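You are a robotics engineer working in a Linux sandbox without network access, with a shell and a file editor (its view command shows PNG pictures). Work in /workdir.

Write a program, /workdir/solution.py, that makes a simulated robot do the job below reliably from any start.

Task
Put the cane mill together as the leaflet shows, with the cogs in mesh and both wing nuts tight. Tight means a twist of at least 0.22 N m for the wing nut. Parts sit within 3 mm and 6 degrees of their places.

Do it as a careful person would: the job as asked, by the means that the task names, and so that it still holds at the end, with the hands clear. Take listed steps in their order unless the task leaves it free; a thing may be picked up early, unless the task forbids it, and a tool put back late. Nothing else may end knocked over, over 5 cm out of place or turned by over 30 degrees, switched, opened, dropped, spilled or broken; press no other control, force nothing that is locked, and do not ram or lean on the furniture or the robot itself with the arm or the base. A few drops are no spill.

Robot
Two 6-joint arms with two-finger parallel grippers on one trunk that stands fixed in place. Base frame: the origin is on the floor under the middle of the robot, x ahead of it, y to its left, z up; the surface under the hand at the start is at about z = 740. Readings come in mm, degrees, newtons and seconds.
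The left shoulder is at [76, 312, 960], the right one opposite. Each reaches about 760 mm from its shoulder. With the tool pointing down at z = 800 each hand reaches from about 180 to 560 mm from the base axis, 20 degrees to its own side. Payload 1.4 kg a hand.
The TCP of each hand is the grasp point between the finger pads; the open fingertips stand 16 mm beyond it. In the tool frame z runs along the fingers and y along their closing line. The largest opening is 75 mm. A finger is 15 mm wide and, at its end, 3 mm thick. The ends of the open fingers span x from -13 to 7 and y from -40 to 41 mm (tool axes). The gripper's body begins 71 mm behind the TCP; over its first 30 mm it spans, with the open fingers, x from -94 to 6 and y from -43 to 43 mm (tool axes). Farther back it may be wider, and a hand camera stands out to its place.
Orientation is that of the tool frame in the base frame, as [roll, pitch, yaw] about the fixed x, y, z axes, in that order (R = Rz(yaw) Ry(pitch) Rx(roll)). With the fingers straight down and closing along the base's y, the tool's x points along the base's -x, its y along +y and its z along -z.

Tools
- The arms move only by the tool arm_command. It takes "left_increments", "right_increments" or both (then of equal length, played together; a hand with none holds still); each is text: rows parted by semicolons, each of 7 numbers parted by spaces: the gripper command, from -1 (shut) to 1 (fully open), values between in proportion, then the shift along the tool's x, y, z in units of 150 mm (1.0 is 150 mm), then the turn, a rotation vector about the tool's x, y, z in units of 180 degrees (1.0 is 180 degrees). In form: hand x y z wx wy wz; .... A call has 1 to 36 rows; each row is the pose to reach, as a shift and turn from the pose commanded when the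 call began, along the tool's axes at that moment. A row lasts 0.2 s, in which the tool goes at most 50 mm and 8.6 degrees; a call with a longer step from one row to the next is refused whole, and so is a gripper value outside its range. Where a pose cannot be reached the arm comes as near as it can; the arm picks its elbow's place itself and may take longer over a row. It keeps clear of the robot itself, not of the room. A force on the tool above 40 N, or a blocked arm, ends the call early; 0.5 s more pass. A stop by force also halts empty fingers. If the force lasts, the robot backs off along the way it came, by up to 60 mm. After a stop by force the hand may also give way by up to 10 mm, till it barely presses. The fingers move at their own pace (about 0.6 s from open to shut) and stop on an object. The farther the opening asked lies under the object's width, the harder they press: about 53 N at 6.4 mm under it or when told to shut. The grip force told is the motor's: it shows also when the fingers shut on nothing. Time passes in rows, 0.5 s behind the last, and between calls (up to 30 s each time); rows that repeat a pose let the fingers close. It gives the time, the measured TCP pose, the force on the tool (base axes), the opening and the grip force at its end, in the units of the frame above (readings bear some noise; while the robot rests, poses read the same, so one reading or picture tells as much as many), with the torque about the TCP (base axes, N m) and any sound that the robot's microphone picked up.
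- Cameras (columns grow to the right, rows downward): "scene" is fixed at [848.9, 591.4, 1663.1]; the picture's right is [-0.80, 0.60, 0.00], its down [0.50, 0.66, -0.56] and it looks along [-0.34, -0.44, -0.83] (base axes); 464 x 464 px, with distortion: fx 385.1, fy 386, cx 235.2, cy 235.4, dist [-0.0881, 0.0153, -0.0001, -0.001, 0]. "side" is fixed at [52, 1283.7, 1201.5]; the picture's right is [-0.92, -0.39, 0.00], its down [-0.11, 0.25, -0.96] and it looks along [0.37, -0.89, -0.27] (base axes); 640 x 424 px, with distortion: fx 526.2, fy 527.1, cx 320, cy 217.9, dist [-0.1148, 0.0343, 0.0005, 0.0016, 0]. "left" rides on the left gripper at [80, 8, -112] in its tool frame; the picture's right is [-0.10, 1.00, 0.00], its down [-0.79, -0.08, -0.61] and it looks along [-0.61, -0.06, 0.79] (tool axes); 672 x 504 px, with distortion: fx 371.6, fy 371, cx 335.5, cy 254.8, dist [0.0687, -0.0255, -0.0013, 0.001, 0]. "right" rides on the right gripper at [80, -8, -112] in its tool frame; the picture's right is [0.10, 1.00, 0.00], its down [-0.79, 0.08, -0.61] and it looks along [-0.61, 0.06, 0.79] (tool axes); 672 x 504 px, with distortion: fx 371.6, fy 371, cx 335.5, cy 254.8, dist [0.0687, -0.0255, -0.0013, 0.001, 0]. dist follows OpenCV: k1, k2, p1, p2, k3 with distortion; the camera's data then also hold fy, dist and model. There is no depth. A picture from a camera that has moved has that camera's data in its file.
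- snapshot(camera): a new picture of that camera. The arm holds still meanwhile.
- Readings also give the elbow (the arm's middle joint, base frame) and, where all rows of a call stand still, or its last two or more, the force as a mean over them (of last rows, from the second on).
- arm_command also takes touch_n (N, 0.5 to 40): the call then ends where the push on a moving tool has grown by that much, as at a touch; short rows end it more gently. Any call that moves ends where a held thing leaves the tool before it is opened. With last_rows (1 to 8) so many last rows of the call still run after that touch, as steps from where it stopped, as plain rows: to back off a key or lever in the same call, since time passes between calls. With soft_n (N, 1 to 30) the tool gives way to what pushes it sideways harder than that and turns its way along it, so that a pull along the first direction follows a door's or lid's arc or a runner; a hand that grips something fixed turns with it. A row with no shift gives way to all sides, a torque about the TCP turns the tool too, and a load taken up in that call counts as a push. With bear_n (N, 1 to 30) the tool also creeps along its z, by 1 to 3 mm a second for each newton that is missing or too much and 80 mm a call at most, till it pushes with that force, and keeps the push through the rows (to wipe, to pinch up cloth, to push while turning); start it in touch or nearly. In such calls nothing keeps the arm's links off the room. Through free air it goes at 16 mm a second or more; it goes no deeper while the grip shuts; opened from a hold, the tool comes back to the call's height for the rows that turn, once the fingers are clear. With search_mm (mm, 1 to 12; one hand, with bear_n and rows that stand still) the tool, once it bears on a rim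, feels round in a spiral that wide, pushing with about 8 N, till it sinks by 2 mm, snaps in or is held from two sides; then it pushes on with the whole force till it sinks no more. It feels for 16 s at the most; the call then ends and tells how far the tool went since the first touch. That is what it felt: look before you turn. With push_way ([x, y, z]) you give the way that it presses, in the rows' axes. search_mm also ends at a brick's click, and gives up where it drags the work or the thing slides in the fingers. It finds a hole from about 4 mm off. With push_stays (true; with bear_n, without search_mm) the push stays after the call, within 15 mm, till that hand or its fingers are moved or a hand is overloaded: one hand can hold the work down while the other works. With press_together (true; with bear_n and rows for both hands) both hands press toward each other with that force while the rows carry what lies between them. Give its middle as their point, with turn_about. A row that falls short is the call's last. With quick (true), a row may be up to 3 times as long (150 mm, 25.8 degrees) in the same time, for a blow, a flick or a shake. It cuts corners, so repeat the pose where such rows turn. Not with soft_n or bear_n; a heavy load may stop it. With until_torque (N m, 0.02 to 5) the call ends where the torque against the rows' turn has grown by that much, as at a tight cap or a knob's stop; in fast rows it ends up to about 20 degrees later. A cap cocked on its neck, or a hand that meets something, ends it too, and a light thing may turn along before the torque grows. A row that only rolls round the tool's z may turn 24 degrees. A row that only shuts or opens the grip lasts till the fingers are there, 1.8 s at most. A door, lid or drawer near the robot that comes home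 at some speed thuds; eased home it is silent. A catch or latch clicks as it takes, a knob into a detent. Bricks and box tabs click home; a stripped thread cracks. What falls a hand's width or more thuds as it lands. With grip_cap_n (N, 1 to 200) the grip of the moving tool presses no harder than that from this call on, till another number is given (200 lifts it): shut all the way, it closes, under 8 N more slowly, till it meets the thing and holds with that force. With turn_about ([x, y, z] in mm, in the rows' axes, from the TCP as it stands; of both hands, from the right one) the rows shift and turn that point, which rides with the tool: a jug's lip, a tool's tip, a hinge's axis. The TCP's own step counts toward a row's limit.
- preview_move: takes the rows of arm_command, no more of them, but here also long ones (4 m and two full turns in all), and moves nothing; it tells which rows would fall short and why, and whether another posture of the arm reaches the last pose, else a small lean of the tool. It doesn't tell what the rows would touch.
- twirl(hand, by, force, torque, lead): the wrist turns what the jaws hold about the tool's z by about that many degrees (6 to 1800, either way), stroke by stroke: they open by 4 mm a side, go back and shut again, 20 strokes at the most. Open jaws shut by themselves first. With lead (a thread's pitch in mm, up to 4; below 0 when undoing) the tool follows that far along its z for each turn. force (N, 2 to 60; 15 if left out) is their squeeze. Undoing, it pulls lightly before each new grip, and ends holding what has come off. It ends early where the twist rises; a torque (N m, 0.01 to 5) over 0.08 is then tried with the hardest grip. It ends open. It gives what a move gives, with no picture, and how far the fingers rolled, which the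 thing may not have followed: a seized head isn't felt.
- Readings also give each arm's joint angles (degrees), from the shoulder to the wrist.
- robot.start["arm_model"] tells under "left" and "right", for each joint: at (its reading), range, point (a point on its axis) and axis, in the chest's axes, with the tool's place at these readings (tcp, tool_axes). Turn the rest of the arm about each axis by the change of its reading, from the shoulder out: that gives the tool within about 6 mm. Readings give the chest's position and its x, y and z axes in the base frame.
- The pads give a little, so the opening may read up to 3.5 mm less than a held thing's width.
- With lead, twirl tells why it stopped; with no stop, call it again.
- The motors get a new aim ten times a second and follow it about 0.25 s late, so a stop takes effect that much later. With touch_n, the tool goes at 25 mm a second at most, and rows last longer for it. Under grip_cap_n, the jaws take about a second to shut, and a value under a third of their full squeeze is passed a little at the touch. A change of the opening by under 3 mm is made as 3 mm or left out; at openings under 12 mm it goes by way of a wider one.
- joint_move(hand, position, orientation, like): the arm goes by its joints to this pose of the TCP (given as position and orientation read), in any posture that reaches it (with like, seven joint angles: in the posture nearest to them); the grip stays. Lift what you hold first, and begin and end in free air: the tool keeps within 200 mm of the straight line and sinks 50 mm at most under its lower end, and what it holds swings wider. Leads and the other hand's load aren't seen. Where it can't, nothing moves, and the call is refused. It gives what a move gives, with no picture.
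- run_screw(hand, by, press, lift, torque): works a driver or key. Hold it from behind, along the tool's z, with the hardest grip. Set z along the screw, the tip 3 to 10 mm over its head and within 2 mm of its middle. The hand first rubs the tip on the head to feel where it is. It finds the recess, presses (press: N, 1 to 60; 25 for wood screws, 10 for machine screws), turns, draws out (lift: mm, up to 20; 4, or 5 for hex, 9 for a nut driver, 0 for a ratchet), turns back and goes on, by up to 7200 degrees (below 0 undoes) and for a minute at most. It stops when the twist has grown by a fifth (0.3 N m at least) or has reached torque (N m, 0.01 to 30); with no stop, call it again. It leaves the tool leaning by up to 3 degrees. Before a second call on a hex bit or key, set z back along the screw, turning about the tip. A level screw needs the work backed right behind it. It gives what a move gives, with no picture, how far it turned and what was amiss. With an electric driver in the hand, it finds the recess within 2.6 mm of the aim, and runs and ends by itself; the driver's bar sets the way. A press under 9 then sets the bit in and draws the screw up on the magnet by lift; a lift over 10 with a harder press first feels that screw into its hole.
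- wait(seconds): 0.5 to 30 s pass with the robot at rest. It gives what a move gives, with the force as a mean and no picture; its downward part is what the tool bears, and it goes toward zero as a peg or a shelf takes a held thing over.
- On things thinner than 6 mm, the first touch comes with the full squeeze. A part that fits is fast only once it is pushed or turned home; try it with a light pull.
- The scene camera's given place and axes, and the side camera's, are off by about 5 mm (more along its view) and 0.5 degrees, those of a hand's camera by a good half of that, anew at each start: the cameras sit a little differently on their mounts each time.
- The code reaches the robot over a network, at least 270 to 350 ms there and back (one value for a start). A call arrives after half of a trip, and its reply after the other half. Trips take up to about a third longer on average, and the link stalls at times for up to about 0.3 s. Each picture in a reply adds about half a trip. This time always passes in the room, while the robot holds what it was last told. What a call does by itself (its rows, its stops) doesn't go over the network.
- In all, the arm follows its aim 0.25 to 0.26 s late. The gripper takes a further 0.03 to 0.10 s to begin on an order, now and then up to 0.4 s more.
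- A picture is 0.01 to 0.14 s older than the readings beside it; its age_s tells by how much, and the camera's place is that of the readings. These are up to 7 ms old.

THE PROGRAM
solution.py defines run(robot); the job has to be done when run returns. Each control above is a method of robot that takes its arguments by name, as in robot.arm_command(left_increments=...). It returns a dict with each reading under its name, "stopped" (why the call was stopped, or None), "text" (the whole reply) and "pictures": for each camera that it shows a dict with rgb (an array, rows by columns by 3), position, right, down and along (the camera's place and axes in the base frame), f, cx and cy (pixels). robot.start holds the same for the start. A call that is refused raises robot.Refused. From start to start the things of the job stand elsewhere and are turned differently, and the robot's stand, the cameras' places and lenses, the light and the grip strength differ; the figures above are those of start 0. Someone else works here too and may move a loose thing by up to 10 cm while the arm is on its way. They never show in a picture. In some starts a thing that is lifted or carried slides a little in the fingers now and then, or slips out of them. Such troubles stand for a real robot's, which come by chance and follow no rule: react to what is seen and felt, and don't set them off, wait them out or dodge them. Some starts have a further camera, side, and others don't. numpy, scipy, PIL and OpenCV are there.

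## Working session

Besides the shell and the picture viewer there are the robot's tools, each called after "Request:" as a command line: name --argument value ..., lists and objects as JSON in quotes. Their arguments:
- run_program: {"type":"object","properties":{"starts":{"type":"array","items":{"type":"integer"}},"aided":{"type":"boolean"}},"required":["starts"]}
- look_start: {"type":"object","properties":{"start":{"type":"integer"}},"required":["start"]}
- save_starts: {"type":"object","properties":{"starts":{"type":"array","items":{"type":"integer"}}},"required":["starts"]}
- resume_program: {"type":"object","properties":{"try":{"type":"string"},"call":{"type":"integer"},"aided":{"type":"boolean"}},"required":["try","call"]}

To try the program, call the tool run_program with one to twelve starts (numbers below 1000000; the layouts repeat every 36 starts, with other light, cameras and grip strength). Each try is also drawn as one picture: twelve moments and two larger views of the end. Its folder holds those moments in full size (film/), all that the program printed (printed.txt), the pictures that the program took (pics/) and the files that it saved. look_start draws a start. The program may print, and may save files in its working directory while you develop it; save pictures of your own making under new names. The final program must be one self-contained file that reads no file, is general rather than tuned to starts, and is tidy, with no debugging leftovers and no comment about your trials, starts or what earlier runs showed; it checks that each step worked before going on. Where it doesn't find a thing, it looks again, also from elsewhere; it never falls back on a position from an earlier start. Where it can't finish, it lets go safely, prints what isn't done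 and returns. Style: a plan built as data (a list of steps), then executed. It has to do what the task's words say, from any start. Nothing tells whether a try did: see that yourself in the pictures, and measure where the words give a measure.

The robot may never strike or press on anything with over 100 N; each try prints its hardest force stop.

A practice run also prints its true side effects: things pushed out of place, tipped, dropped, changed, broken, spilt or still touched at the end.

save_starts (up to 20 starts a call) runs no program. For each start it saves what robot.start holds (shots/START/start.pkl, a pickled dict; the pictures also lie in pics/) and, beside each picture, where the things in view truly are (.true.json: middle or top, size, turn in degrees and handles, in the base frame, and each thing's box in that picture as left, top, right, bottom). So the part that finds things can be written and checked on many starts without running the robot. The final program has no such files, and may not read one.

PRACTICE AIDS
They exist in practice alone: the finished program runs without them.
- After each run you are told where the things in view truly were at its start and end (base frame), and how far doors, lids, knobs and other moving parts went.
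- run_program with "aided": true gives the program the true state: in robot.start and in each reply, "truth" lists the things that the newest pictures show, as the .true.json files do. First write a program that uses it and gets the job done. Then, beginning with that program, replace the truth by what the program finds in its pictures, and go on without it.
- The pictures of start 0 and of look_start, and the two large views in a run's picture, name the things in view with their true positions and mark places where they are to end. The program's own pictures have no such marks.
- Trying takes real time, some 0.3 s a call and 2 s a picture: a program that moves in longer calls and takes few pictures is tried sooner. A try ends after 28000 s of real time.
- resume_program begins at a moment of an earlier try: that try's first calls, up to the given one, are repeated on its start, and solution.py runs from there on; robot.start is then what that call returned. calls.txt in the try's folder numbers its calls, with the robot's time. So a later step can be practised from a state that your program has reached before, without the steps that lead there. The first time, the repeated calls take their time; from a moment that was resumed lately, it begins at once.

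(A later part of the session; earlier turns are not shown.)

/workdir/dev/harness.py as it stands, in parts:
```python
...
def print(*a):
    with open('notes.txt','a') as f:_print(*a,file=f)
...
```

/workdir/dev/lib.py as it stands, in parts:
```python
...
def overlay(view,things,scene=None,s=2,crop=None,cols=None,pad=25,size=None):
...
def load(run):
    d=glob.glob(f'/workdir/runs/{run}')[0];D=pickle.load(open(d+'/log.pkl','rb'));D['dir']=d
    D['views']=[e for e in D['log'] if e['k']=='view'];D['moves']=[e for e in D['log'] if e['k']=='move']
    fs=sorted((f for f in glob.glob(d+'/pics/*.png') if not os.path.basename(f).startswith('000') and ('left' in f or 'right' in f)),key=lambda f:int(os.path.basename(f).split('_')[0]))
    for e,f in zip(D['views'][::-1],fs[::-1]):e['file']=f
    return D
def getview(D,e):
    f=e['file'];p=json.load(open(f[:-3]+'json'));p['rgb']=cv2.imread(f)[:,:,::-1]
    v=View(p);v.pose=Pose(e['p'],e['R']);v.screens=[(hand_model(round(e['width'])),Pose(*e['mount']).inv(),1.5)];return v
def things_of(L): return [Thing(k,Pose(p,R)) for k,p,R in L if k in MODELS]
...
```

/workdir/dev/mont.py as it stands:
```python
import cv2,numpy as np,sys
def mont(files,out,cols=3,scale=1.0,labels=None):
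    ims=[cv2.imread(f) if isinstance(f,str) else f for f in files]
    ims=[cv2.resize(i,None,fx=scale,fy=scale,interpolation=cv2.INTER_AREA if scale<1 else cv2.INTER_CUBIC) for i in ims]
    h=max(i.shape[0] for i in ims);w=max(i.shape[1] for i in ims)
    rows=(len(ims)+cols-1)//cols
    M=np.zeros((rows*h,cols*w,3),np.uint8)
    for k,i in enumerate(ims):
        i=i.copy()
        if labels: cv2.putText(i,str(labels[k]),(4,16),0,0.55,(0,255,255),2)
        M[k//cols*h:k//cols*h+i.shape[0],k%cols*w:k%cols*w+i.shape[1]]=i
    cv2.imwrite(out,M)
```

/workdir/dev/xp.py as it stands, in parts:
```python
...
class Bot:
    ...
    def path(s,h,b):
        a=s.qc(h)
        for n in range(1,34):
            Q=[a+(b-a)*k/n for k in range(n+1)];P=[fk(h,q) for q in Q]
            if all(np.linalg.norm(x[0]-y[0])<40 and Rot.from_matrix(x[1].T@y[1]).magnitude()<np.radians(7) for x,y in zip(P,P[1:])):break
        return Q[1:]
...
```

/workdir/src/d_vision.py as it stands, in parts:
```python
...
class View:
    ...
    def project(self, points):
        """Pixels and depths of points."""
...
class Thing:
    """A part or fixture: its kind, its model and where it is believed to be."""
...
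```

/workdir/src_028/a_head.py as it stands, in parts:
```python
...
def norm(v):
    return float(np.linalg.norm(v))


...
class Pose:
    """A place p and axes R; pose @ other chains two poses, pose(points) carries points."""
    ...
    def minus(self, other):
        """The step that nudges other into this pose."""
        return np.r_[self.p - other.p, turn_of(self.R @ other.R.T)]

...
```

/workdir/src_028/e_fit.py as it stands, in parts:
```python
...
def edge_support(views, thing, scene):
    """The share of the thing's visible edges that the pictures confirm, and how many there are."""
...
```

```bash
cd /workdir; cut -c1-170 runs/028_start21/notes.txt | sed -n 150,185p; grep -c "pressed" runs/028*/notes.txt; for d in runs/028*; do echo $d; awk '/^ +[0-9]+ [0-9]+ [a-z ]+$/{if(n)printf "%s:%d ",n,c; n=$3"_"$4"_"$5; c=0} /pressed/{c++} END{print ""}' $d/notes.txt | tr ' ' '\n' | grep -v ':[01]$' | tr '\n' ' '; echo; done
```

```text
      stopped it fell short []
    360 840 searched [ -5.  -13.9  10. ] [-2.6  2.5  0.5] F [-1.9  0.1 -2.9]
    361 842 home [-0.4 -4.3  1.6] [-0.7  0.2 -0.2] F [-2.5  0.5  7.6]
    365 845 left [ 0.  -0.9  1.7 -0.3 -1.2 -0.7] 0.5 0.2 0.2 0.2 0.4 0.2
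    365 845 left post square
    369 857 square 0.7 0.5
    369 857 right post square
    372 865 square 0.7 -0.3
    372 865 guide
    372 865 plan True right 11.8 [ 6.4 -0.  -7.7] 0.0 0.0 48.0
    375 872 far 0.7 [ 679.1 -382.4  734.7]
    377 875 near 0.6 [ 678.7 -381.5  734.1]
    384 889 took 65.5 [-0.6 -0.1 -1.7] [0.  1.  1.4]
    388 904 staged [  0.7 -14.5  47.3] [0.5 0.4 0.5] F [-1.6 -1.8 -0.1]
    392 909 looked [-1.4 -0.  21.5] [ 1.4  0.1 -0.2] F [-1.9 -3.1  0.4]
    395 919 aimed 1.2 0.0 [-3.7  4.5 24.5] [ 2.4  0.4 -0. ] F [-2.2 -0.8 -1.3]
    396 921 sunk [-0.7  1.6  9.6] [ 1.3 -0.7 -0.1] F [0.1 0.  0.4]
    397 923 pressed [-0.5  0.7  0.6] [ 0.8 -1.   0.1] F [1.  0.2 3.9]
    401 927 left [ 0.7 -0.  -0.6  0.3 -0.5  1. ] 0.7 0.3 0.3 0.3 0.6 0.3
    401 927 beam
    401 927 plan False right 7.8 [  0.   0. -10.] 0.0 0.0 11.0
    405 940 far 0.8 [ 477.3 -159.3  737.4]
    407 943 near 0.8 [ 477.1 -158.6  737.4]
    413 955 took 43.8 [ 0.1  0.6 -5.9] [-0.5 -0.  -1.4]
    417 970 down [ 1.4 -0.2  0.9] [-0.1 -0.1  0.1] F [-2.5 -2.2  1.5]
    420 973 rests 0.7 [-0.8 -1.1  2.2  0.3  0.   0.3]
    420 973 plan False left 3.7 [  0.   0. -10.] 0.0 0.0 11.0
    424 989 far 0.9 [369.3  32.6 740.1]
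    426 992 near 0.8 [368.6  31.5 739.7]
    431 1003 took 43.8 [-0.3 -0.1 -6.5] [ 1.5 -0.   0.1]
    434 1015 down [ 0.8 -0.1 -1.6] [-0.  -0.1 -0.1] F [ 0.2 -0.5 -1.3]
    437 1019 rests 0.8 [-0.3  0.8 -2.3  0.1  0.2  0.1]
    437 1019 plan False left 3.7 [  0.   0. -10.] 0.0 0.0 11.0
    439 1024 far 0.8 [449.2 360.7 738.1]
    441 1026 near 0.8 [449.2 360.7 737.8]
    447 1039 took 43.8 [-0.4 -0.1 -5.2] [ 0.9 -0.  -0.5]
runs/028_start15/notes.txt:32
runs/028_start2/notes.txt:3
runs/028_start21/notes.txt:33
runs/028_start28/notes.txt:31
runs/028_start49/notes.txt:46
runs/028_start59/notes.txt:21
runs/028_start66/notes.txt:26
runs/028_start8/notes.txt:37
runs/028_start15
right_post_:2 left_post_:10 left_wing_nut:4  
runs/028_start2
 
runs/028_start21
strainer__:2 left_roller_:10 beam__:3 left_wing_nut:3  
runs/028_start28
strainer__:2 right_post_:4 left_post_:4 guide__:4 left_upper_bush:2  
runs/028_start49
crank__:10 crank__:10 crank__:10  
runs/028_start59
drive_roller_:2 left_wing_nut:3  
runs/028_start66
strainer__:2 beam__:2 right_wing_nut:4 right_upper_bush:2 grip__:3  
runs/028_start8
left_lower_bush:10 left_lower_bush:10 left_lower_bush:8 middle_lower_bush:6 right_lower_bush:2  
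```

```bash
cd /workdir/dev; cat vw.py; cat /tmp/p4.py; python vw.py 028_start21 270,271,277,278,364,365 520
```

```text
from lib import *
D=load(sys.argv[1]);calls=[int(c) for c in sys.argv[2].split(',')];size=int(sys.argv[3]) if len(sys.argv)>3 else 448;ims=[]
for c in calls:
    e=min(D['views'],key=lambda e:abs(e['call']-c));v=getview(D,e);T=things_of(e['things'] or [])
    im=overlay(v,T,s=size/672) if T and len(sys.argv)<5 else cv2.resize(v.rgb[:,:,::-1],None,fx=size/672,fy=size/672,interpolation=cv2.INTER_AREA);cv2.putText(im,str(e['call']),(4,16),0,.5,(0,255,255),1);ims.append(im)
n=max(1,1400//size);ims+=[0*ims[0]]*(-len(ims)%n if len(ims)>n else 0)
cv2.imwrite('m0.png',np.vstack([np.hstack(ims[i:i+n]) for i in range(0,len(ims),n)]))
import sys;sys.path.insert(0,'/workdir/dev')
from lib import *
# run calls x,y,z radius_mm
D=load(sys.argv[1]);P=np.array(eval(sys.argv[3]),float);R=float(sys.argv[4]);ims=[]
for c in map(int,sys.argv[2].split(',')):
    e=min(D['views'],key=lambda e:abs(e['call']-c));v=getview(D,e);uv=v.project(P)[0];r=v.focal[0]*R/norm(P-v.pose.p)
    v.rgb=np.uint8(255*(v.rgb/255.)**.75);im=overlay(v,[],crop=(uv[0]-r,uv[1]-r,uv[0]+r,uv[1]+r),size=280)[::-1,::-1][:280,:280].copy();cv2.putText(im,f"{e['call']} d{norm(P-v.pose.p):.0f}",(4,16),0,.5,(0,255,255),1);ims.append(im)
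ims+=[0*ims[0]]*(-len(ims)%5 if len(ims)>5 else 0)
cv2.imwrite('/workdir/dev/m0.png',np.vstack([np.hstack(ims[i:i+5]) for i in range(0,len(ims),5)]))
```

View /workdir/dev/m0.png

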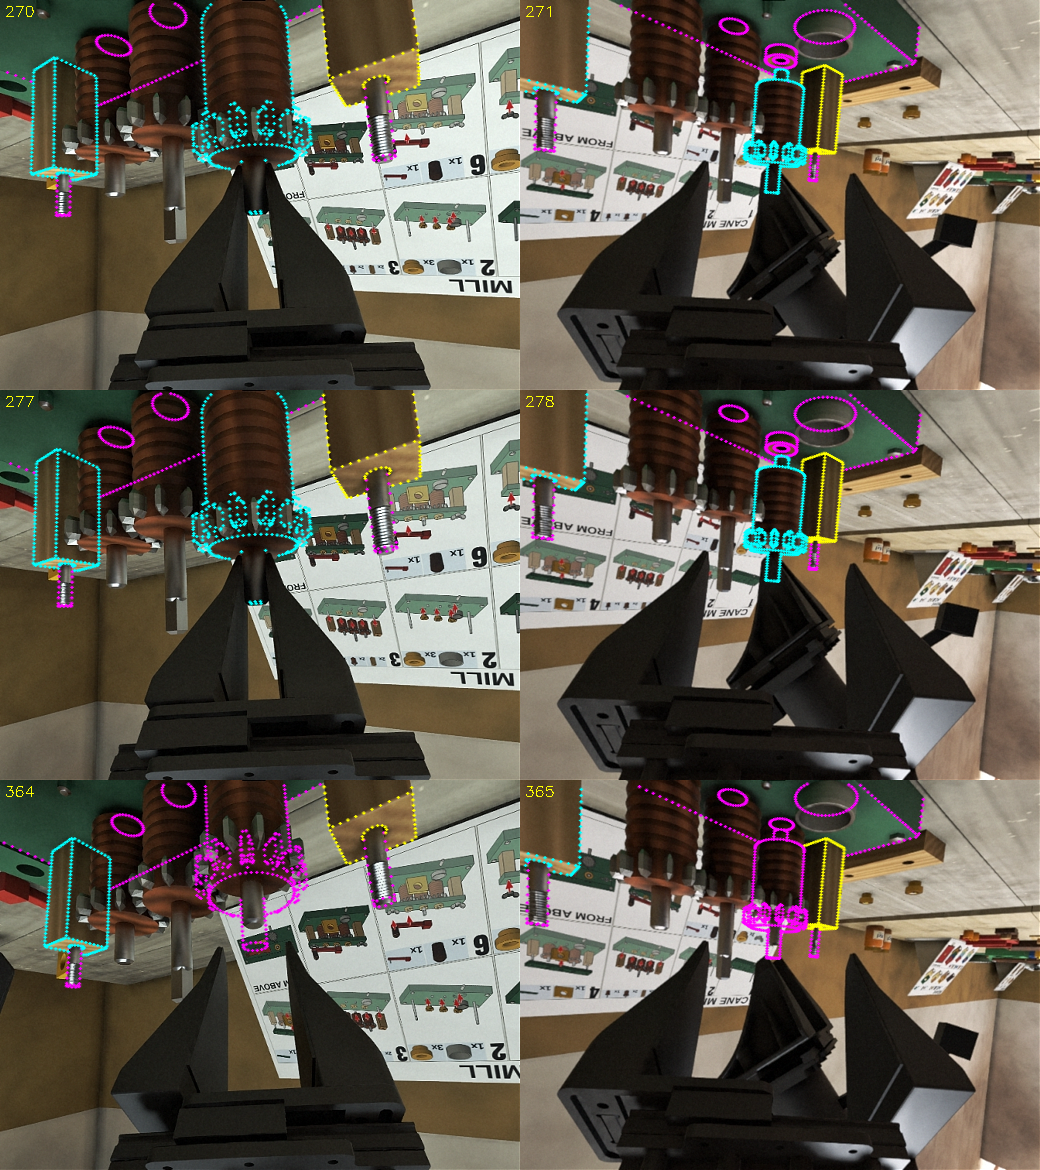

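```bash
cd /workdir/dev; cat > /tmp/z1.py <<'E'
import sys;sys.path.insert(0,'/workdir/dev')
from lib import *
# run calls kind radius : zoom around the foot of thing
D=load(sys.argv[1]);ims=[];kind=sys.argv[3];R=float(sys.argv[4]);dz=float(sys.argv[5]) if len(sys.argv)>5 else 0
for c in map(int,sys.argv[2].split(',')):
    e=min(D['views'],key=lambda e:abs(e['call']-c));v=getview(D,e);T=things_of(e['things']);t=[t for t in T if t.kind==kind][-1];P=t.pose((0,0,dz))
    uv=v.project(P)[0];r=v.focal[0]*R/norm(P-v.pose.p);print(e['call'],e['arm'],v.pose.p-P,t.pose.p,t.pose.R[:,2])
    v.rgb=np.uint8(255*(v.rgb/255.)**.7)
    for TT in ([],T):
        im=overlay(v,TT,crop=(uv[0]-r,uv[1]-r,uv[0]+r,uv[1]+r),size=340)[::-1,::-1][:340,:340].copy();cv2.putText(im,f"{e['call']} d{norm(P-v.pose.p):.0f}",(4,16),0,.5,(0,255,255),1);ims.append(im)
ims+=[0*ims[0]]*(-len(ims)%4 if len(ims)>4 else 0)
cv2.imwrite('/workdir/dev/m0.png',np.vstack([np.hstack(ims[i:i+4]) for i in range(0,len(ims),4)]))
E
python /tmp/z1.py 028_start21 271,278,285,306,335,354 "side roller" 45 10
```

```text
271 right [-204.19 -182.72   96.37] [529.09  92.25 790.14] [-0. -0.  1.]
278 right [-201.93 -181.55   96.98] [527.88  91.83 789.69] [ 0. -0.  1.]
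285 right [-202.74 -180.08   96.97] [529.37  91.06 790.05] [ 0. -0.  1.]
306 right [-202.13 -177.13   95.9 ] [529.65  90.07 791.36] [0.   0.01 1.  ]
335 right [-202.09 -180.6    97.85] [529.8   93.67 789.55] [0. 0. 1.]
354 right [-201.89 -176.47   94.59] [529.33  89.73 792.81] [-0.    0.01  1.  ]
```

View /workdir/dev/m0.png

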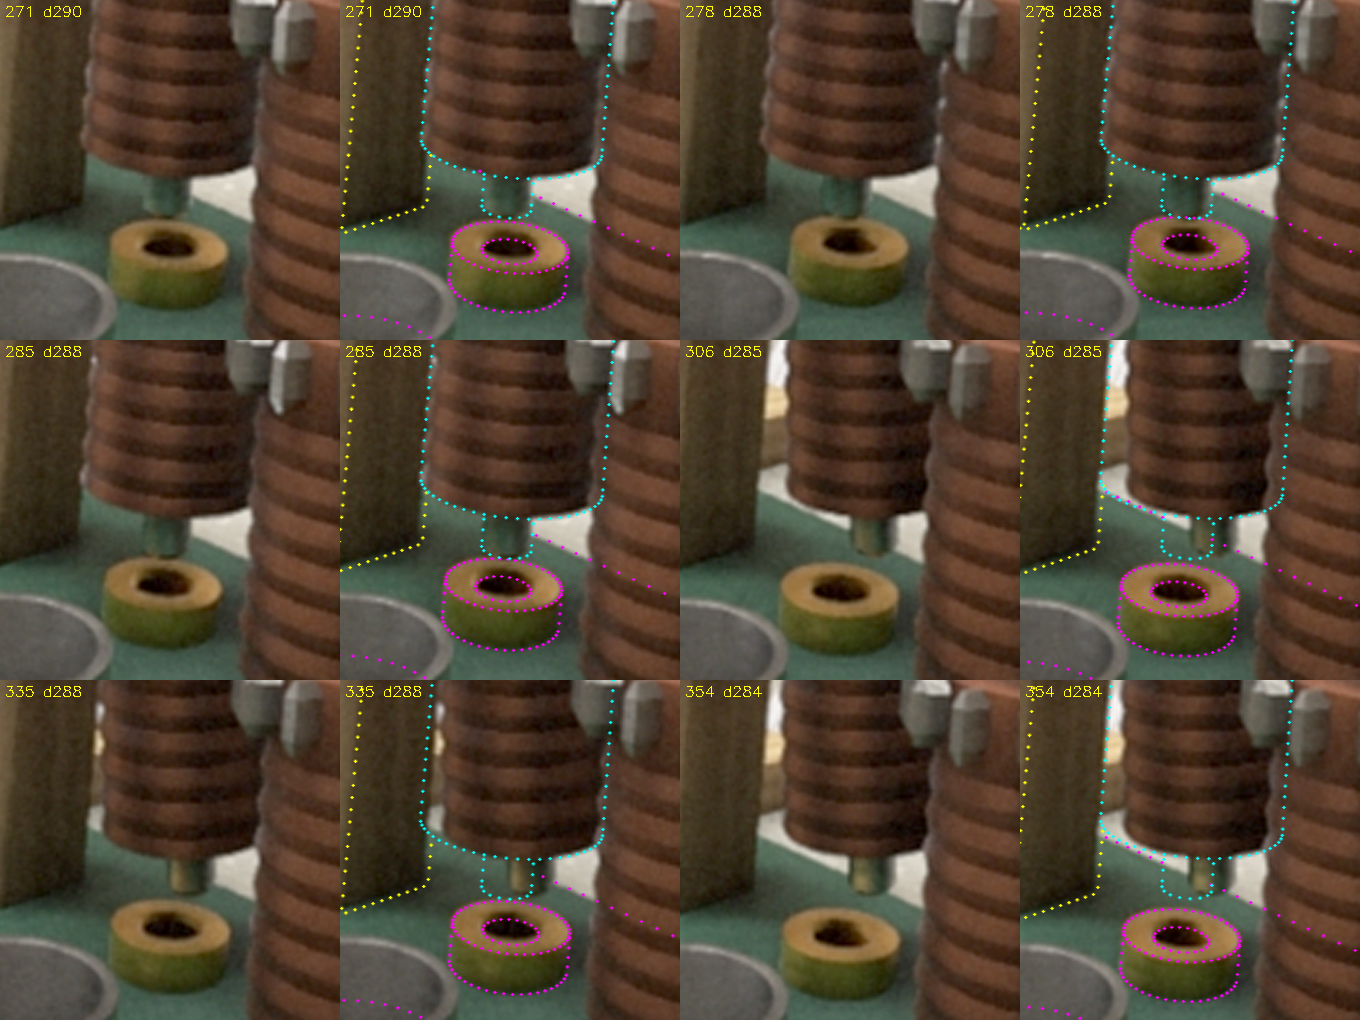

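```bash
cd /workdir; awk '/left post$/{f=1} /right roller$/{f=0} f' runs/028_start15/notes.txt | cut -c1-120; awk '/right post$/{f=1} /right roller$/{f=0} f' runs/028_start28/notes.txt | cut -c1-120 | grep -v "far\|near\|aimed"
```

```text
    178 435 left post
    178 435 plan True left 5.9 [ 4.2  0.  -9.1] 0.0 0.0 56.0
    183 450 far 0.7 [530.4 525.2 735.9]
    185 452 near 0.7 [530.8 524.4 736.7]
    192 466 took 29.4 [-0.1  1.2 -1.3] [-0.8 -0.  -3.2]
    195 473 staged [  1.    3.1 135.8] [ 0.3  0.1 -0.9] F [-3.6  1.9 -1.6]
    198 477 looked [  0.4  -0.9 122.6] [-0.8  0.1  0.5] F [ 3.5 -1.4  0. ]
    201 486 aimed 0.5 0.0 [  1.    1.3 125.4] [-0.4  0.   0.4] F [-1.7  0.2 -1.4]
    202 488 sunk [  0.2  -0.1 111.9] [-2.   0.6  0.5] F [-1.9  1.3  0.8]
    203 490 pressed [  0.7  -0.9 111.1] [-2.2  0.5  0.3] F [ 0.5 -0.1  5.6]
    207 494 looked [  0.6   1.7 124.2] [-0.3 -0.2  0.6] F [ 3.  -1.5  0.9]
    207 494 aimed 0.4 0.0 [  0.6   1.7 124.2] [-0.3 -0.2  0.6] F [ 3.  -1.5  0.9]
    208 498 sunk [  0.2   0.6 111.4] [-1.8  0.3  0.6] F [-2.6  0.4 -0.8]
    209 500 pressed [ -0.    0.1 110.5] [-2.   0.4  0.6] F [-2.7  0.4  4.4]
    213 503 looked [ -0.1   1.1 126.2] [-0.2 -0.1  0.2] F [ 3.3 -1.4  0.7]
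    213 503 aimed 0.7 0.0 [ -0.1   1.1 126.2] [-0.2 -0.1  0.2] F [ 3.3 -1.4  0.7]
    214 507 sunk [ -0.9  -0.8 112.2] [-1.8  0.5  0.2] F [-1.3  0.8  2.2]
    215 509 pressed [ -0.5  -1.  111.2] [-2.1  0.5  0.2] F [-3.7  2.1  4.5]
    219 513 looked [ -0.2   1.4 126. ] [-0.5 -0.   0.2] F [ 3.9 -1.4  0.6]
    221 519 aimed 0.2 0.0 [  2.1   1.5 126.2] [-0.4 -0.6  0. ] F [-0.9  0.1 -1.4]
    222 522 sunk [  1.6  -0.  113. ] [-2.  -0.   0.1] F [-1.   0.8 -0.7]
    223 524 pressed [  1.5  -0.5 112.3] [-2.3  0.   0. ] F [-2.4  0.8  6. ]
      stopped it fell short []
    225 542 searched [  2.6   0.5 113.9] [-0.8  1.3  1.1] F [-0.1  0.4  0.2]
    229 546 looked [  1.1  -0.1 122.6] [-0.1 -0.  -0.1] F [ 2.6 -2.   1.9]
    231 552 aimed 0.5 0.0 [ -0.6   3.  123.3] [0.4 0.4 0.2] F [ 0.  -1.2 -0.9]
    232 555 sunk [ -1.    1.4 112.7] [-0.9  0.9  0.2] F [-4.   0.5 -0.1]
    233 556 pressed [ -1.1   1.  111.8] [-1.   0.9  0.2] F [-2.3  1.2  6. ]
    237 560 looked [  0.4  -1.7 124. ] [-0.1 -0.  -0.1] F [ 3.5 -1.9 -0.1]
    239 567 aimed 0.4 0.0 [ -0.2  -0.  123.6] [0.2 0.1 0.1] F [ 0.2  0.2 -0.9]
    240 569 sunk [ -0.9  -1.7 111.5] [-1.2  0.7  0. ] F [-2.1 -0.4  1.3]
    241 571 pressed [ -0.8  -2.3 110.6] [-1.4  0.7  0.1] F [-1.9  0.6  4.9]
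      stopped it fell short []
    243 589 searched [  2.2  -6.4 112.1] [-0.4  1.8  0.9] F [-1.2  0.6 -0.5]
    247 593 looked [ -0.3   0.5 128.5] [0.  0.1 0.3] F [ 3.4 -0.7 -0.1]
    248 597 aimed 0.6 0.0 [  2.1   2.1 128.6] [ 0.3 -0.4  0. ] F [ 0.9 -0.9 -0.7]
    249 600 sunk [  1.3  -0.  113.8] [-1.4  0.2  0.1] F [-0.6  0.4  0.8]
    250 602 pressed [  1.2  -0.4 112.1] [-1.7  0.3  0.1] F [-3.5 -0.1  5.2]
    254 605 looked [  0.7  -0.8 124.2] [-0.2 -0.2 -0.2] F [ 2.8 -2.   0. ]
    256 612 aimed 0.3 0.0 [ -0.8   1.4 124.6] [0.3 0.2 0.1] F [ 0.6 -0.9 -0.2]
    257 614 sunk [ -1.2  -0.1 113.3] [-1.   0.6  0.1] F [-1.5  0.9 -0.8]
    258 616 pressed [ -1.3  -0.6 111.9] [-1.3  0.7  0.1] F [-2.9  0.5  5.9]
      stopped it fell short []
    260 634 searched [  0.   -2.3 113.3] [-0.4  1.8  1.2] F [-1.4  1.2 -1.3]
    264 638 looked [ -0.1   0.  123.7] [-0.3  0.3 -0. ] F [ 2.7 -1.  -0.7]
    267 647 aimed 0.8 0.0 [  2.   -0.2 123.8] [-0.5 -0.1 -0.2] F [-1.7  0.2 -1.9]
    268 649 sunk [  1.1  -1.4 112.9] [-1.7  0.4 -0.1] F [-2.3  1.   1.8]
    269 651 pressed [  1.2  -2.2 111.8] [-2.   0.4 -0.1] F [-3.1  0.9  6.3]
    273 655 looked [  1.6  -1.  124.1] [-0.1 -0.3 -0.2] F [ 3.4 -1.3  0.7]
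    275 662 aimed 0.2 0.0 [  0.4   2.9 126.4] [ 0.7  0.1 -0. ] F [ 1.4  0.  -0.4]
    276 664 sunk [ -0.    1.1 112.1] [-0.9  0.6 -0. ] F [-2.5  1.1  0.8]
    277 666 pressed [  0.1   0.6 111.3] [-1.1  0.6 -0.1] F [-2.6  0.7  5.2]
      stopped stopped in row 2 (left hand): it sank and bears again, or is held from two sides; the comm []
    279 683 searched [ 1.3  3.5 90.7] [-5.   1.6 -0.4] F [-0.5 -0.9 -0.7]
    280 686 home [ 0.8  3.2 -1.9] [-0.   0.1  0.3] F [ 1.6 -0.6  8.1]
    284 691 left [ 1.7  0.2 -0.5 -0.2  0.8 -0. ] 0.5 0.4 0.3 0.2 0.4 0.2
    153 381 right post
    153 381 plan True left 11.6 [ 7.7  0.  -6.4] 0.0 0.0 56.0
    164 408 took 29.5 [-0.1 -0.3 -1.8] [ 1.5 -0.   0.5]
    170 427 staged [  0.6  -1.3 140.3] [ 1.2 -0.3  0.1] F [-1.7  2.9 -0.7]
    173 431 looked [  3.1  -1.3 118.3] [ 0.9 -0.  -0. ] F [-1.9  2.6 -1. ]
    177 443 sunk [  2.6   2.4 113. ] [1.1 0.8 0.4] F [-2.8  1.7  0. ]
    178 445 pressed [  2.7   1.8 111.3] [0.8 1.  0.3] F [-3.9  4.1  5.2]
    182 449 looked [  3.5  -1.2 123.5] [ 0.5  0.1 -0.3] F [ 4.2 -4.1  0.8]
    186 462 sunk [  3.1   2.7 112.3] [0.5 1.2 0.2] F [-2.7  3.  -0.6]
    187 464 pressed [  2.9   2.2 110.7] [0.3 1.4 0.1] F [ 0.5 -0.1  7.4]
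    191 468 looked [  3.7  -2.1 125.6] [ 0.3 -0.3 -0.3] F [ 3.5 -4.7  0.7]
    195 481 sunk [  3.3   3.7 113.9] [0.6 0.9 0.5] F [-1.8  0.7  0.1]
    196 483 pressed [  3.6   2.5 110.7] [0.1 1.2 0.3] F [-1.5  3.3  4.2]
    200 487 looked [  1.9  -0.1 124.4] [ 0.3  0.1 -0.3] F [ 3.9 -5.2 -0.2]
    201 491 sunk [  1.6  -0.9 112.6] [-0.5  0.8 -0.4] F [-2.2  1.6 -0.8]
    202 493 pressed [-0.8 -3.8 93.7] [-2.   2.2 -0.5] F [-0.4  1.3  2.1]
    203 496 home [-2.2 -4.7 10.5] [0.2 0.9 0.9] F [-6.3  2.3  6.7]
    205 496 stuck [ 0.9  1.6 10. ] [-0.   0.1  1.2] F [-6.3  2.3  6.7]
    207 501 home [ 2.1 -0.1 -4.1] [-0.  -0.1 -0. ] F [-0.4 -0.3 10. ]
    211 506 left [-2.2  0.7 -1.7  0.   1.1  0.2] 0.4 0.3 0.4 0.0 0.5 0.3
    211 506 left post
    211 506 plan True left 4.8 [ 4.2  0.  -9.1] 0.0 0.0 56.0
    222 533 took 29.5 [ 0.7  0.5 -1.4] [-0.3  0.  -2.4]
    225 538 staged [ -0.6   2.1 141.1] [ 0.7 -0.9  0.4] F [-3.7  1.3 -2.5]
    228 542 looked [ -2.4  -2.  129.7] [ 0.8 -0.5 -0.2] F [-0.1  0.5  0.8]
    232 555 sunk [  0.5   1.9 117.4] [-0.1 -0.7 -0.3] F [-2.1  0.8  1. ]
    233 557 pressed [  0.6   1.4 116.1] [-0.6 -0.6 -0.3] F [-3.   2.   6.4]
    237 561 looked [ -0.8  -0.1 121.4] [ 0.3  0.1 -0.5] F [ 4.2 -1.1  0. ]
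    240 570 sunk [  0.1   1.6 115.3] [-0.2  0.2 -0.5] F [-1.4  1.   2.4]
    241 572 pressed [  0.2   1.1 114.1] [-0.4  0.2 -0.6] F [-0.6  0.2  6.2]
    245 576 looked [  0.1   0.9 122.6] [0.  0.3 0.1] F [ 4.5 -1.8  1.3]
    249 587 sunk [ -1.5  -1.  113.8] [-1.2  0.9  0.2] F [-4.1  1.1  0.6]
    250 589 pressed [ -1.   -1.5 112.5] [-1.5  0.8  0.1] F [-2.4  0.6  5.4]
    254 593 looked [  0.9  -0.2 126.1] [ 0.2  0.1 -0.4] F [ 3.4 -2.1  1.3]
    258 605 sunk [  0.8  -0.2 114.8] [-0.8  0.4 -0.3] F [-1.3  0.9  0.9]
    259 607 pressed [  0.8  -0.6 113.3] [-1.1  0.5 -0.3] F [-4.   1.1  5.3]
      stopped stopped in row 2 (left hand): it sank and bears again, or is held from two sides; the comm []
    261 617 searched [-1.2 -4.4 98.2] [-1.8  0.5 -0.4] F [-0.4  0.5  0.2]
    262 621 home [-1.4 -6.7  0.9] [-1.5  0.5  0.1] F [-2.7  1.   9. ]
    266 625 left [-0.2  0.2 -1.6  0.1  0.3 -0.1] 0.3 0.2 0.2 0.1 0.2 0.3
left post: the post is not to be seen in its place
    266 625 left post
    272 642 examined post 0.7 [516.6 150.8 770.2] 0.1 0.7 0.0 0.7 0.0 0.7 0.0 0.6 0.0 0.6 0.0
    272 642 plan True left 5.3 [ 4.2  0.  -9.1] 0.0 0.0 56.0
    283 667 took 29.5 [-3.4  1.  -1.8] [ 0.   0.1 -1.4]
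    288 676 staged [  1.6  -1.4 135.4] [ 0.2 -0.2 -0.1] F [ 2.9 -1.7  0. ]
    291 680 looked [  1.3  -1.4 124.9] [-0.4 -0.4 -0.4] F [-0.8 -0.8 -0.5]
    295 692 sunk [  0.1  -0.4 111. ] [-1.5  0.4 -0.2] F [-2.9  1.8 -0.5]
    296 694 pressed [  0.1  -1.4 102.4] [-2.3  0.6 -0.2] F [ 2.4  0.3 -0.4]
    297 697 home [-0.8 -1.7  0.2] [-0.7  0.2  0.3] F [-0.3 -1.   9.6]
    301 702 left [-1.2  0.2  0.8 -0.4 -0.5 -0.3] 0.7 0.3 0.3 0.1 0.6 0.3
```

```bash
cd /workdir/dev; cat > /tmp/z2.py <<'E'
import sys;sys.path.insert(0,'/workdir/dev')
from lib import *
# run:call,... kind radius dz: zoom around the held thing
ims=[];kind=sys.argv[2];R=float(sys.argv[3]);dz=float(sys.argv[4]);S=int(sys.argv[5]) if len(sys.argv)>5 else 340
for rc in sys.argv[1].split(','):
    if ':' in rc:r,c=rc.split(':');D=load(r)
    else:c=rc
    e=min(D['views'],key=lambda e:abs(e['call']-int(c)));v=getview(D,e);T=things_of(e['things']);t=[t for t in T if t.kind==kind][-1];P=t.pose((0,0,dz))
    uv=v.project(P)[0];r=v.focal[0]*R/norm(P-v.pose.p);print(e['call'],e['arm'],v.pose.p-P,t.pose.p,t.pose.R[:,2])
    v.rgb=np.uint8(255*(v.rgb/255.)**.7)
    im=overlay(v,T,crop=(uv[0]-r,uv[1]-r,uv[0]+r,uv[1]+r),size=S)[::-1,::-1][:S,:S].copy();cv2.putText(im,f"{e['call']} d{norm(P-v.pose.p):.0f}",(4,16),0,.5,(0,255,255),1);ims.append(im)
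n=1400//S;ims+=[0*ims[0]]*(-len(ims)%n if len(ims)>n else 0)
cv2.imwrite('/workdir/dev/m0.png',np.vstack([np.hstack(ims[i:i+n]) for i in range(0,len(ims),n)]))
E
python /tmp/z2.py 028_start15:206,207,028_start28:172,173,227,228 post 75 30 460
```

```text
206 left [-127.66    6.47   96.24] [524.59 150.9  898.18] [0.01 0.   1.  ]
207 right [-106.51 -462.31  105.25] [524.59 150.9  898.18] [0.01 0.   1.  ]
172 left [-135.29    7.98   38.42] [515.03 -74.74 892.29] [-0.02  0.    1.  ]
173 right [-106.53 -254.14  108.58] [515.03 -74.74 892.29] [-0.02  0.    1.  ]
227 left [-120.06    8.66   92.09] [513.3  154.78 903.7 ] [-0.01  0.01  1.  ]
228 right [-100.67 -472.1    92.57] [513.3  154.78 903.7 ] [-0.01  0.01  1.  ]
```

View /workdir/dev/m0.png

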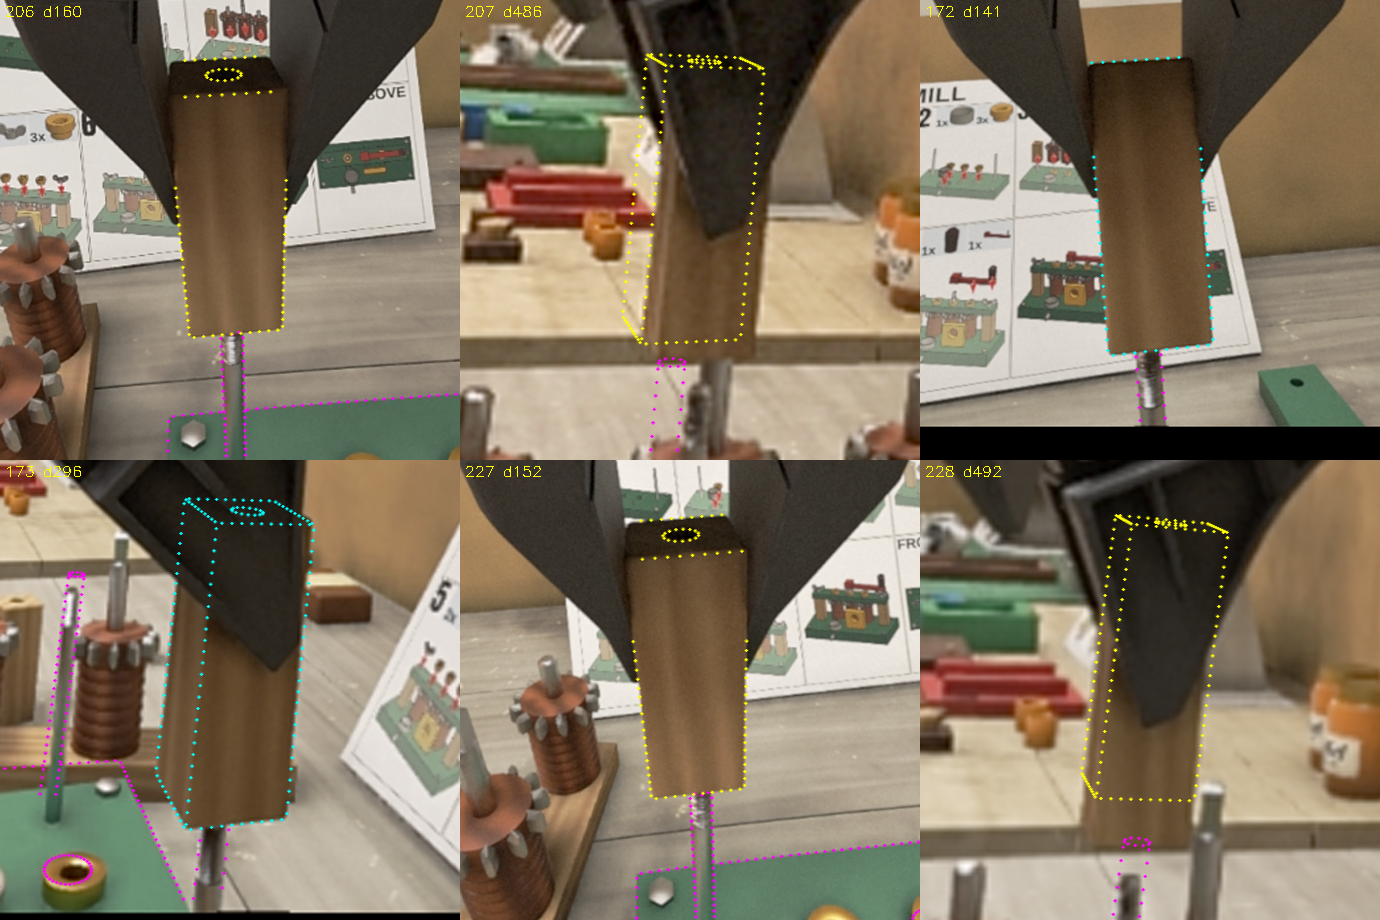

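```bash
cd /workdir/dev; python vw.py 028_start15 165,195,207,284 690; cp m0.png m1.png; python vw.py 028_start28 170,173,225,228 690; python -c "
import cv2,numpy as np
a=np.vstack([cv2.imread('m1.png'),cv2.imread('m0.png')]);cv2.imwrite('m0.png',cv2.resize(a,None,fx=.8,fy=.8,interpolation=cv2.INTER_AREA))"
```

```text
(no output)
```

View /workdir/dev/m0.png

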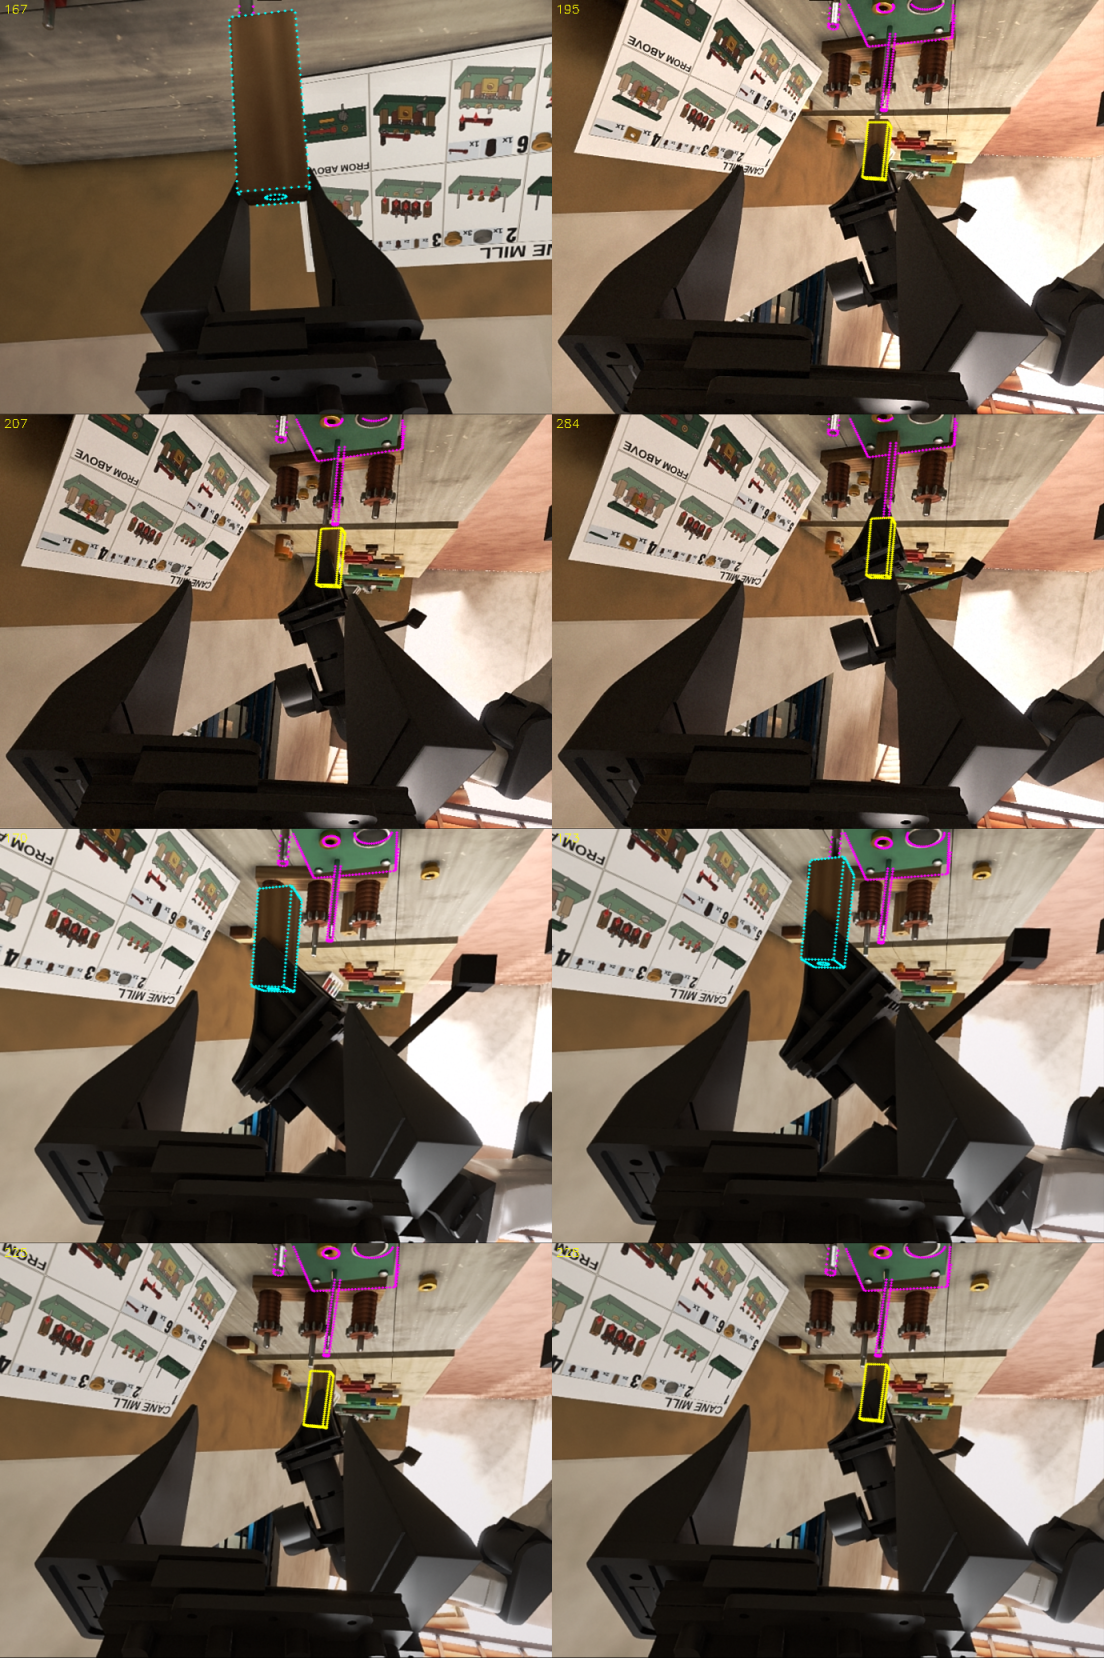

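```bash
cd /workdir/dev; cat > /tmp/w1.py <<'E'
import sys;sys.path.insert(0,'/workdir/dev')
from lib import *
for run in sys.argv[1:]:
    D=load(run);bed=Thing('bed',Pose(*D['bed']));cps=sorted((pickle.load(open(f,'rb'))|{'n':os.path.basename(f)[3:-4]} for f in glob.glob(D['dir']+'/cp_*.pkl')),key=lambda s:s['call'])
    last=None;out={}
    for e in D['views']:
        if 'look' not in e['caller'][-2:] and 'look' not in e['caller']:continue
        if not any(c in e['caller'] for c in('bring','put')):continue
        cp=[c for c in cps if c['call']<=e['call']][-1];T=[Thing(t['kind'],Pose(*t['pose'][1:])) for t in cp['things']]
        held=[a['held'] for a in cp['arms'].values() if a['held'] is not None];T=[t for i,t in enumerate(T) if i not in held]
        v=getview(D,e);s,n=edge_support([v],T[0],T);own=cp['arms'][e['arm']]['held'] is not None
        d=v.pose.minus(Pose(*e['p0']))
        out.setdefault((cp['n'],own),[]).append('%.2f/%d(%.0f,%.1f)'%(s,n,norm(d[:3]),norm(d[3:])))
    print(run)
    for k in out:
        if k[1]:print('  %-24s'%k[0][:-5],' '.join(out[k][:3]).ljust(52),'|',' '.join(out.get((k[0],False),[])[:3]))
E
python /tmp/w1.py 028_start15 028_start28 028_start21
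```

```text
028_start15
  strainer                 0.71/245(3,0.4) 0.63/230(1,0.3) 0.70/234(2,0.1)      | 0.66/327(1,0.4) 0.63/327(0,0.0)
  left_lower_bush          0.73/292(1,0.3) 0.74/252(1,0.2) 0.68/242(1,0.2)      | 0.78/284(2,0.3) 0.77/285(1,0.1)
  middle_lower_bush        0.77/178(2,0.4) 0.75/163(1,0.2) 0.64/141(3,0.4)      | 0.82/259(1,0.4) 0.79/259(0,0.0)
  right_lower_bush         0.83/128(1,0.3) 0.75/118(1,0.3) 0.61/113(2,0.4)      | 0.75/244(1,0.3) 0.71/246(0,0.0)
  right_post               0.30/10(3,0.8) 0.03/16(3,0.4) 0.10/17(2,0.4)         | 0.50/116(8,1.6) 0.47/116(1,0.2) 0.49/116(1,0.2)
  left_post                0.77/87(3,0.3) 0.68/95(1,0.2) 0.72/92(2,0.2)         | 0.51/111(9,0.8) 0.56/109(7,1.9) 0.56/109(3,0.4)
  right_roller             0.42/44(3,0.4) 0.51/54(1,0.2) 0.49/48(3,0.4)         | 0.73/169(2,0.3) 0.70/168(1,0.1)
  drive_roller             0.49/79(3,0.3) 0.50/78(2,0.1) 0.46/66(8,0.6)         | 0.71/154(1,0.2) 0.70/153(0,0.1)
  left_roller              0.53/73(3,0.4) 0.34/56(1,0.1) 0.36/56(2,0.1)         | 0.60/141(1,0.2) 0.65/140(0,0.0)
  guide                    0.58/92(3,0.5) 0.67/87(2,0.3) 0.64/79(1,0.2)         | 0.64/129(2,0.5) 0.64/129(0,0.1)
  beam                     0.02/53(3,0.2) 0.01/32(2,0.2) 0.08/48(3,1.1)         | 0.52/42(5,0.5) 0.56/42(1,0.2) 0.65/42(5,0.5)
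  right_wing_nut           0.67/102(2,0.5) 0.64/108(1,0.2) 0.48/20(2,0.8)       | 0.33/11(2,0.6) 0.33/11(1,0.2)
  left_wing_nut            0.42/20(4,0.6) 0.42/22(1,0.2) 0.41/22(1,0.1)         | 0.32/11(3,0.3) 0.38/11(1,0.1) 0.29/11(1,0.2)
  right_upper_bush         0.50/21(3,0.5) 0.41/23(3,0.4) 0.48/25(1,0.1)         | 0.61/68(2,0.4) 0.65/68(3,0.3)
  middle_upper_bush        0.49/21(3,0.4) 0.53/24(1,0.3) 0.53/38(1,0.4)         | 0.64/68(1,0.2) 0.65/68(1,0.1) 0.64/66(1,0.1)
  left_upper_bush          0.41/30(4,0.4) 0.45/30(1,0.3) 0.44/32(2,0.2)         | 0.62/62(0,0.2) 0.64/62(0,0.1)
  crank                    0.26/18(2,0.3) 0.24/18(1,0.2) 0.21/18(3,0.1)         | 0.39/74(10,1.6) 0.43/74(5,0.8)
  grip                     0.65/28(5,0.5) 0.63/34(0,0.3) 0.60/25(2,0.3)         | 0.38/8(4,0.2) 0.34/8(4,0.3)
028_start28
  strainer                 0.75/239(2,0.2) 0.72/212(0,0.1) 0.70/207(0,0.3)      | 0.55/335(1,0.2) 0.47/335(1,0.1) 0.47/337(2,0.3)
  left_lower_bush          0.69/284(2,0.4) 0.70/243(1,0.2) 0.68/225(2,0.3)      | 0.79/283(4,0.5) 0.77/286(1,0.1)
  middle_lower_bush        0.30/157(6,1.4) 0.39/148(3,0.3) 0.57/132(3,1.4)      | 0.80/256(4,0.5) 0.79/256(0,0.0)
  right_lower_bush         0.77/107(2,0.5) 0.69/103(1,0.2) 0.54/103(3,0.3)      | 0.73/242(4,0.7) 0.70/242(0,0.1)
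  right_post               0.32/9(3,0.4) 0.30/15(2,0.2) 0.39/13(1,0.2)          | 0.48/120(7,1.1) 0.42/126(4,1.0) 0.45/126(2,0.6)
  left_post                0.70/84(2,0.4) 0.68/89(2,0.6) 0.56/97(1,0.2)         | 0.57/16(4,0.4) 0.54/16(2,0.3)
  right_roller             0.27/40(3,0.3) 0.38/48(1,0.5) 0.31/42(3,0.8)         | 0.71/158(2,0.4) 0.68/158(0,0.0)
  drive_roller             0.40/67(3,0.2) 0.38/70(2,0.4) 0.48/65(7,0.7)         | 0.73/144(1,0.1) 0.70/144(1,0.2)
  left_roller              0.36/66(2,0.4) 0.28/55(2,0.2) 0.25/54(2,0.2)         | 0.63/132(1,0.1) 0.70/131(1,0.2)
  guide                    0.50/82(3,0.5) 0.70/92(2,0.2) 0.70/94(1,0.1)         | 0.62/130(3,0.6) 0.62/130(1,0.1) 0.61/131(1,0.2)
  beam                     0.02/56(2,0.6) 0.06/53(2,0.4) 0.54/42(3,0.9)         | 0.67/35(5,0.6) 0.41/35(3,0.2)
  right_wing_nut           0.58/102(4,0.1) 0.59/107(1,0.3) 0.45/18(2,0.2)       | 0.37/11(2,0.4) 0.31/11(1,0.2)
  left_wing_nut            0.44/19(2,0.5) 0.41/20(0,0.2) 0.62/104(3,0.8)        | 0.24/11(2,0.6) 0.33/11(1,0.3)
  right_upper_bush         0.46/14(3,0.1) 0.56/18(2,0.5) 0.48/17(2,0.2)         | 0.62/71(4,0.7) 0.63/72(3,0.3) 0.63/72(2,0.1)
  middle_upper_bush        0.47/18(4,0.3) 0.57/23(3,0.5) 0.60/35(1,0.4)         | 0.58/43(3,0.6) 0.56/43(0,0.2) 0.57/43(2,0.1)
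  left_upper_bush          0.28/26(2,0.8) 0.25/29(1,0.2) 0.20/28(1,0.4)         | 0.53/35(4,0.6) 0.45/35(3,0.4) 0.49/36(1,0.2)
  crank                    0.17/18(4,0.5) 0.18/18(1,0.2) 0.33/18(3,0.3)         | 0.61/48(6,0.9) 0.59/48(0,0.1)
  grip                     0.41/20(5,0.3) 0.43/20(1,0.4) 0.37/21(1,0.3)         | 0.43/9(5,0.2) 0.35/9(2,0.2)
028_start21
  strainer                 0.70/243(1,0.2) 0.69/217(0,0.2) 0.66/220(1,0.1)      | 0.54/349(1,0.6) 0.49/349(0,0.0) 0.50/350(1,0.1)
  left_lower_bush          0.73/286(2,0.5) 0.74/247(1,0.2) 0.69/235(2,0.5)      | 0.77/284(2,0.3) 0.75/284(1,0.1)
  middle_lower_bush        0.37/161(3,1.3) 0.43/151(2,0.5) 0.63/133(5,1.2)      | 0.79/262(2,0.4) 0.76/262(0,0.0)
  right_lower_bush         0.82/113(3,0.4) 0.72/108(1,0.1) 0.65/104(1,0.2)      | 0.73/247(2,0.2) 0.69/248(0,0.0)
  right_post               0.34/10(1,0.3) 0.47/16(1,0.1) 0.55/73(3,0.4)         | 0.72/117(2,0.5) 0.69/116(2,0.1)
  left_post                0.80/80(3,0.6) 0.73/91(1,0.1) 0.57/99(3,0.4)         | 0.71/112(4,0.5) 0.70/112(0,0.1)
  right_roller             0.45/40(6,0.8) 0.53/48(2,0.3) 0.50/47(3,0.5)         | 0.64/147(4,0.3) 0.61/147(1,0.1)
  drive_roller             0.56/58(4,0.4) 0.59/75(2,0.2) 0.53/59(6,0.7)         | 0.62/135(1,0.2) 0.57/135(0,0.0)
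  left_roller              0.41/19(2,0.2) 0.35/54(1,0.4) 0.34/54(1,0.2)         | 0.71/110(1,0.4) 0.62/109(1,0.1) 0.63/108(1,0.2)
  guide                    0.60/95(4,0.4) 0.66/90(2,0.2) 0.63/84(2,0.2)         | 0.57/129(4,0.5) 0.59/130(1,0.2)
  beam                     0.04/55(3,0.2) 0.03/39(0,0.2) 0.03/38(1,0.2)         | 0.52/48(5,0.6) 0.61/48(1,0.6) 0.60/47(1,0.3)
  right_wing_nut           0.52/101(2,0.5) 0.54/102(0,0.3) 0.50/24(2,0.4)       | 0.35/11(3,0.3) 0.35/11(0,0.0)
  left_wing_nut            0.44/19(3,0.9) 0.45/20(1,0.3) 0.42/20(0,0.1)         | 0.29/11(3,0.3) 0.28/11(0,0.1) 0.27/11(1,0.1)
  right_upper_bush         0.51/16(1,0.4) 0.52/22(1,0.5) 0.33/16(2,0.2)         | 0.57/67(2,0.1) 0.60/70(2,0.2)
  middle_upper_bush        0.50/21(3,0.2) 0.56/23(1,0.1) 0.48/33(1,0.3)         | 0.59/42(4,0.5) 0.60/42(0,0.1) 0.59/43(1,0.1)
  left_upper_bush          0.30/24(3,0.4) 0.40/27(1,0.3) 0.33/21(1,0.5)         | 0.54/43(3,0.2) 0.57/43(1,0.1) 0.58/42(0,0.1)
  crank                    0.23/18(3,0.5) 0.23/18(0,0.3) 0.24/18(3,0.5)         | 0.61/48(5,0.2) 0.61/48(1,0.1) 0.61/47(2,0.4)
  grip                     0.64/32(5,0.3) 0.59/40(0,0.2) 0.58/22(1,0.3)         | 0.33/9(3,0.1) 0.16/9(4,0.6)
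```

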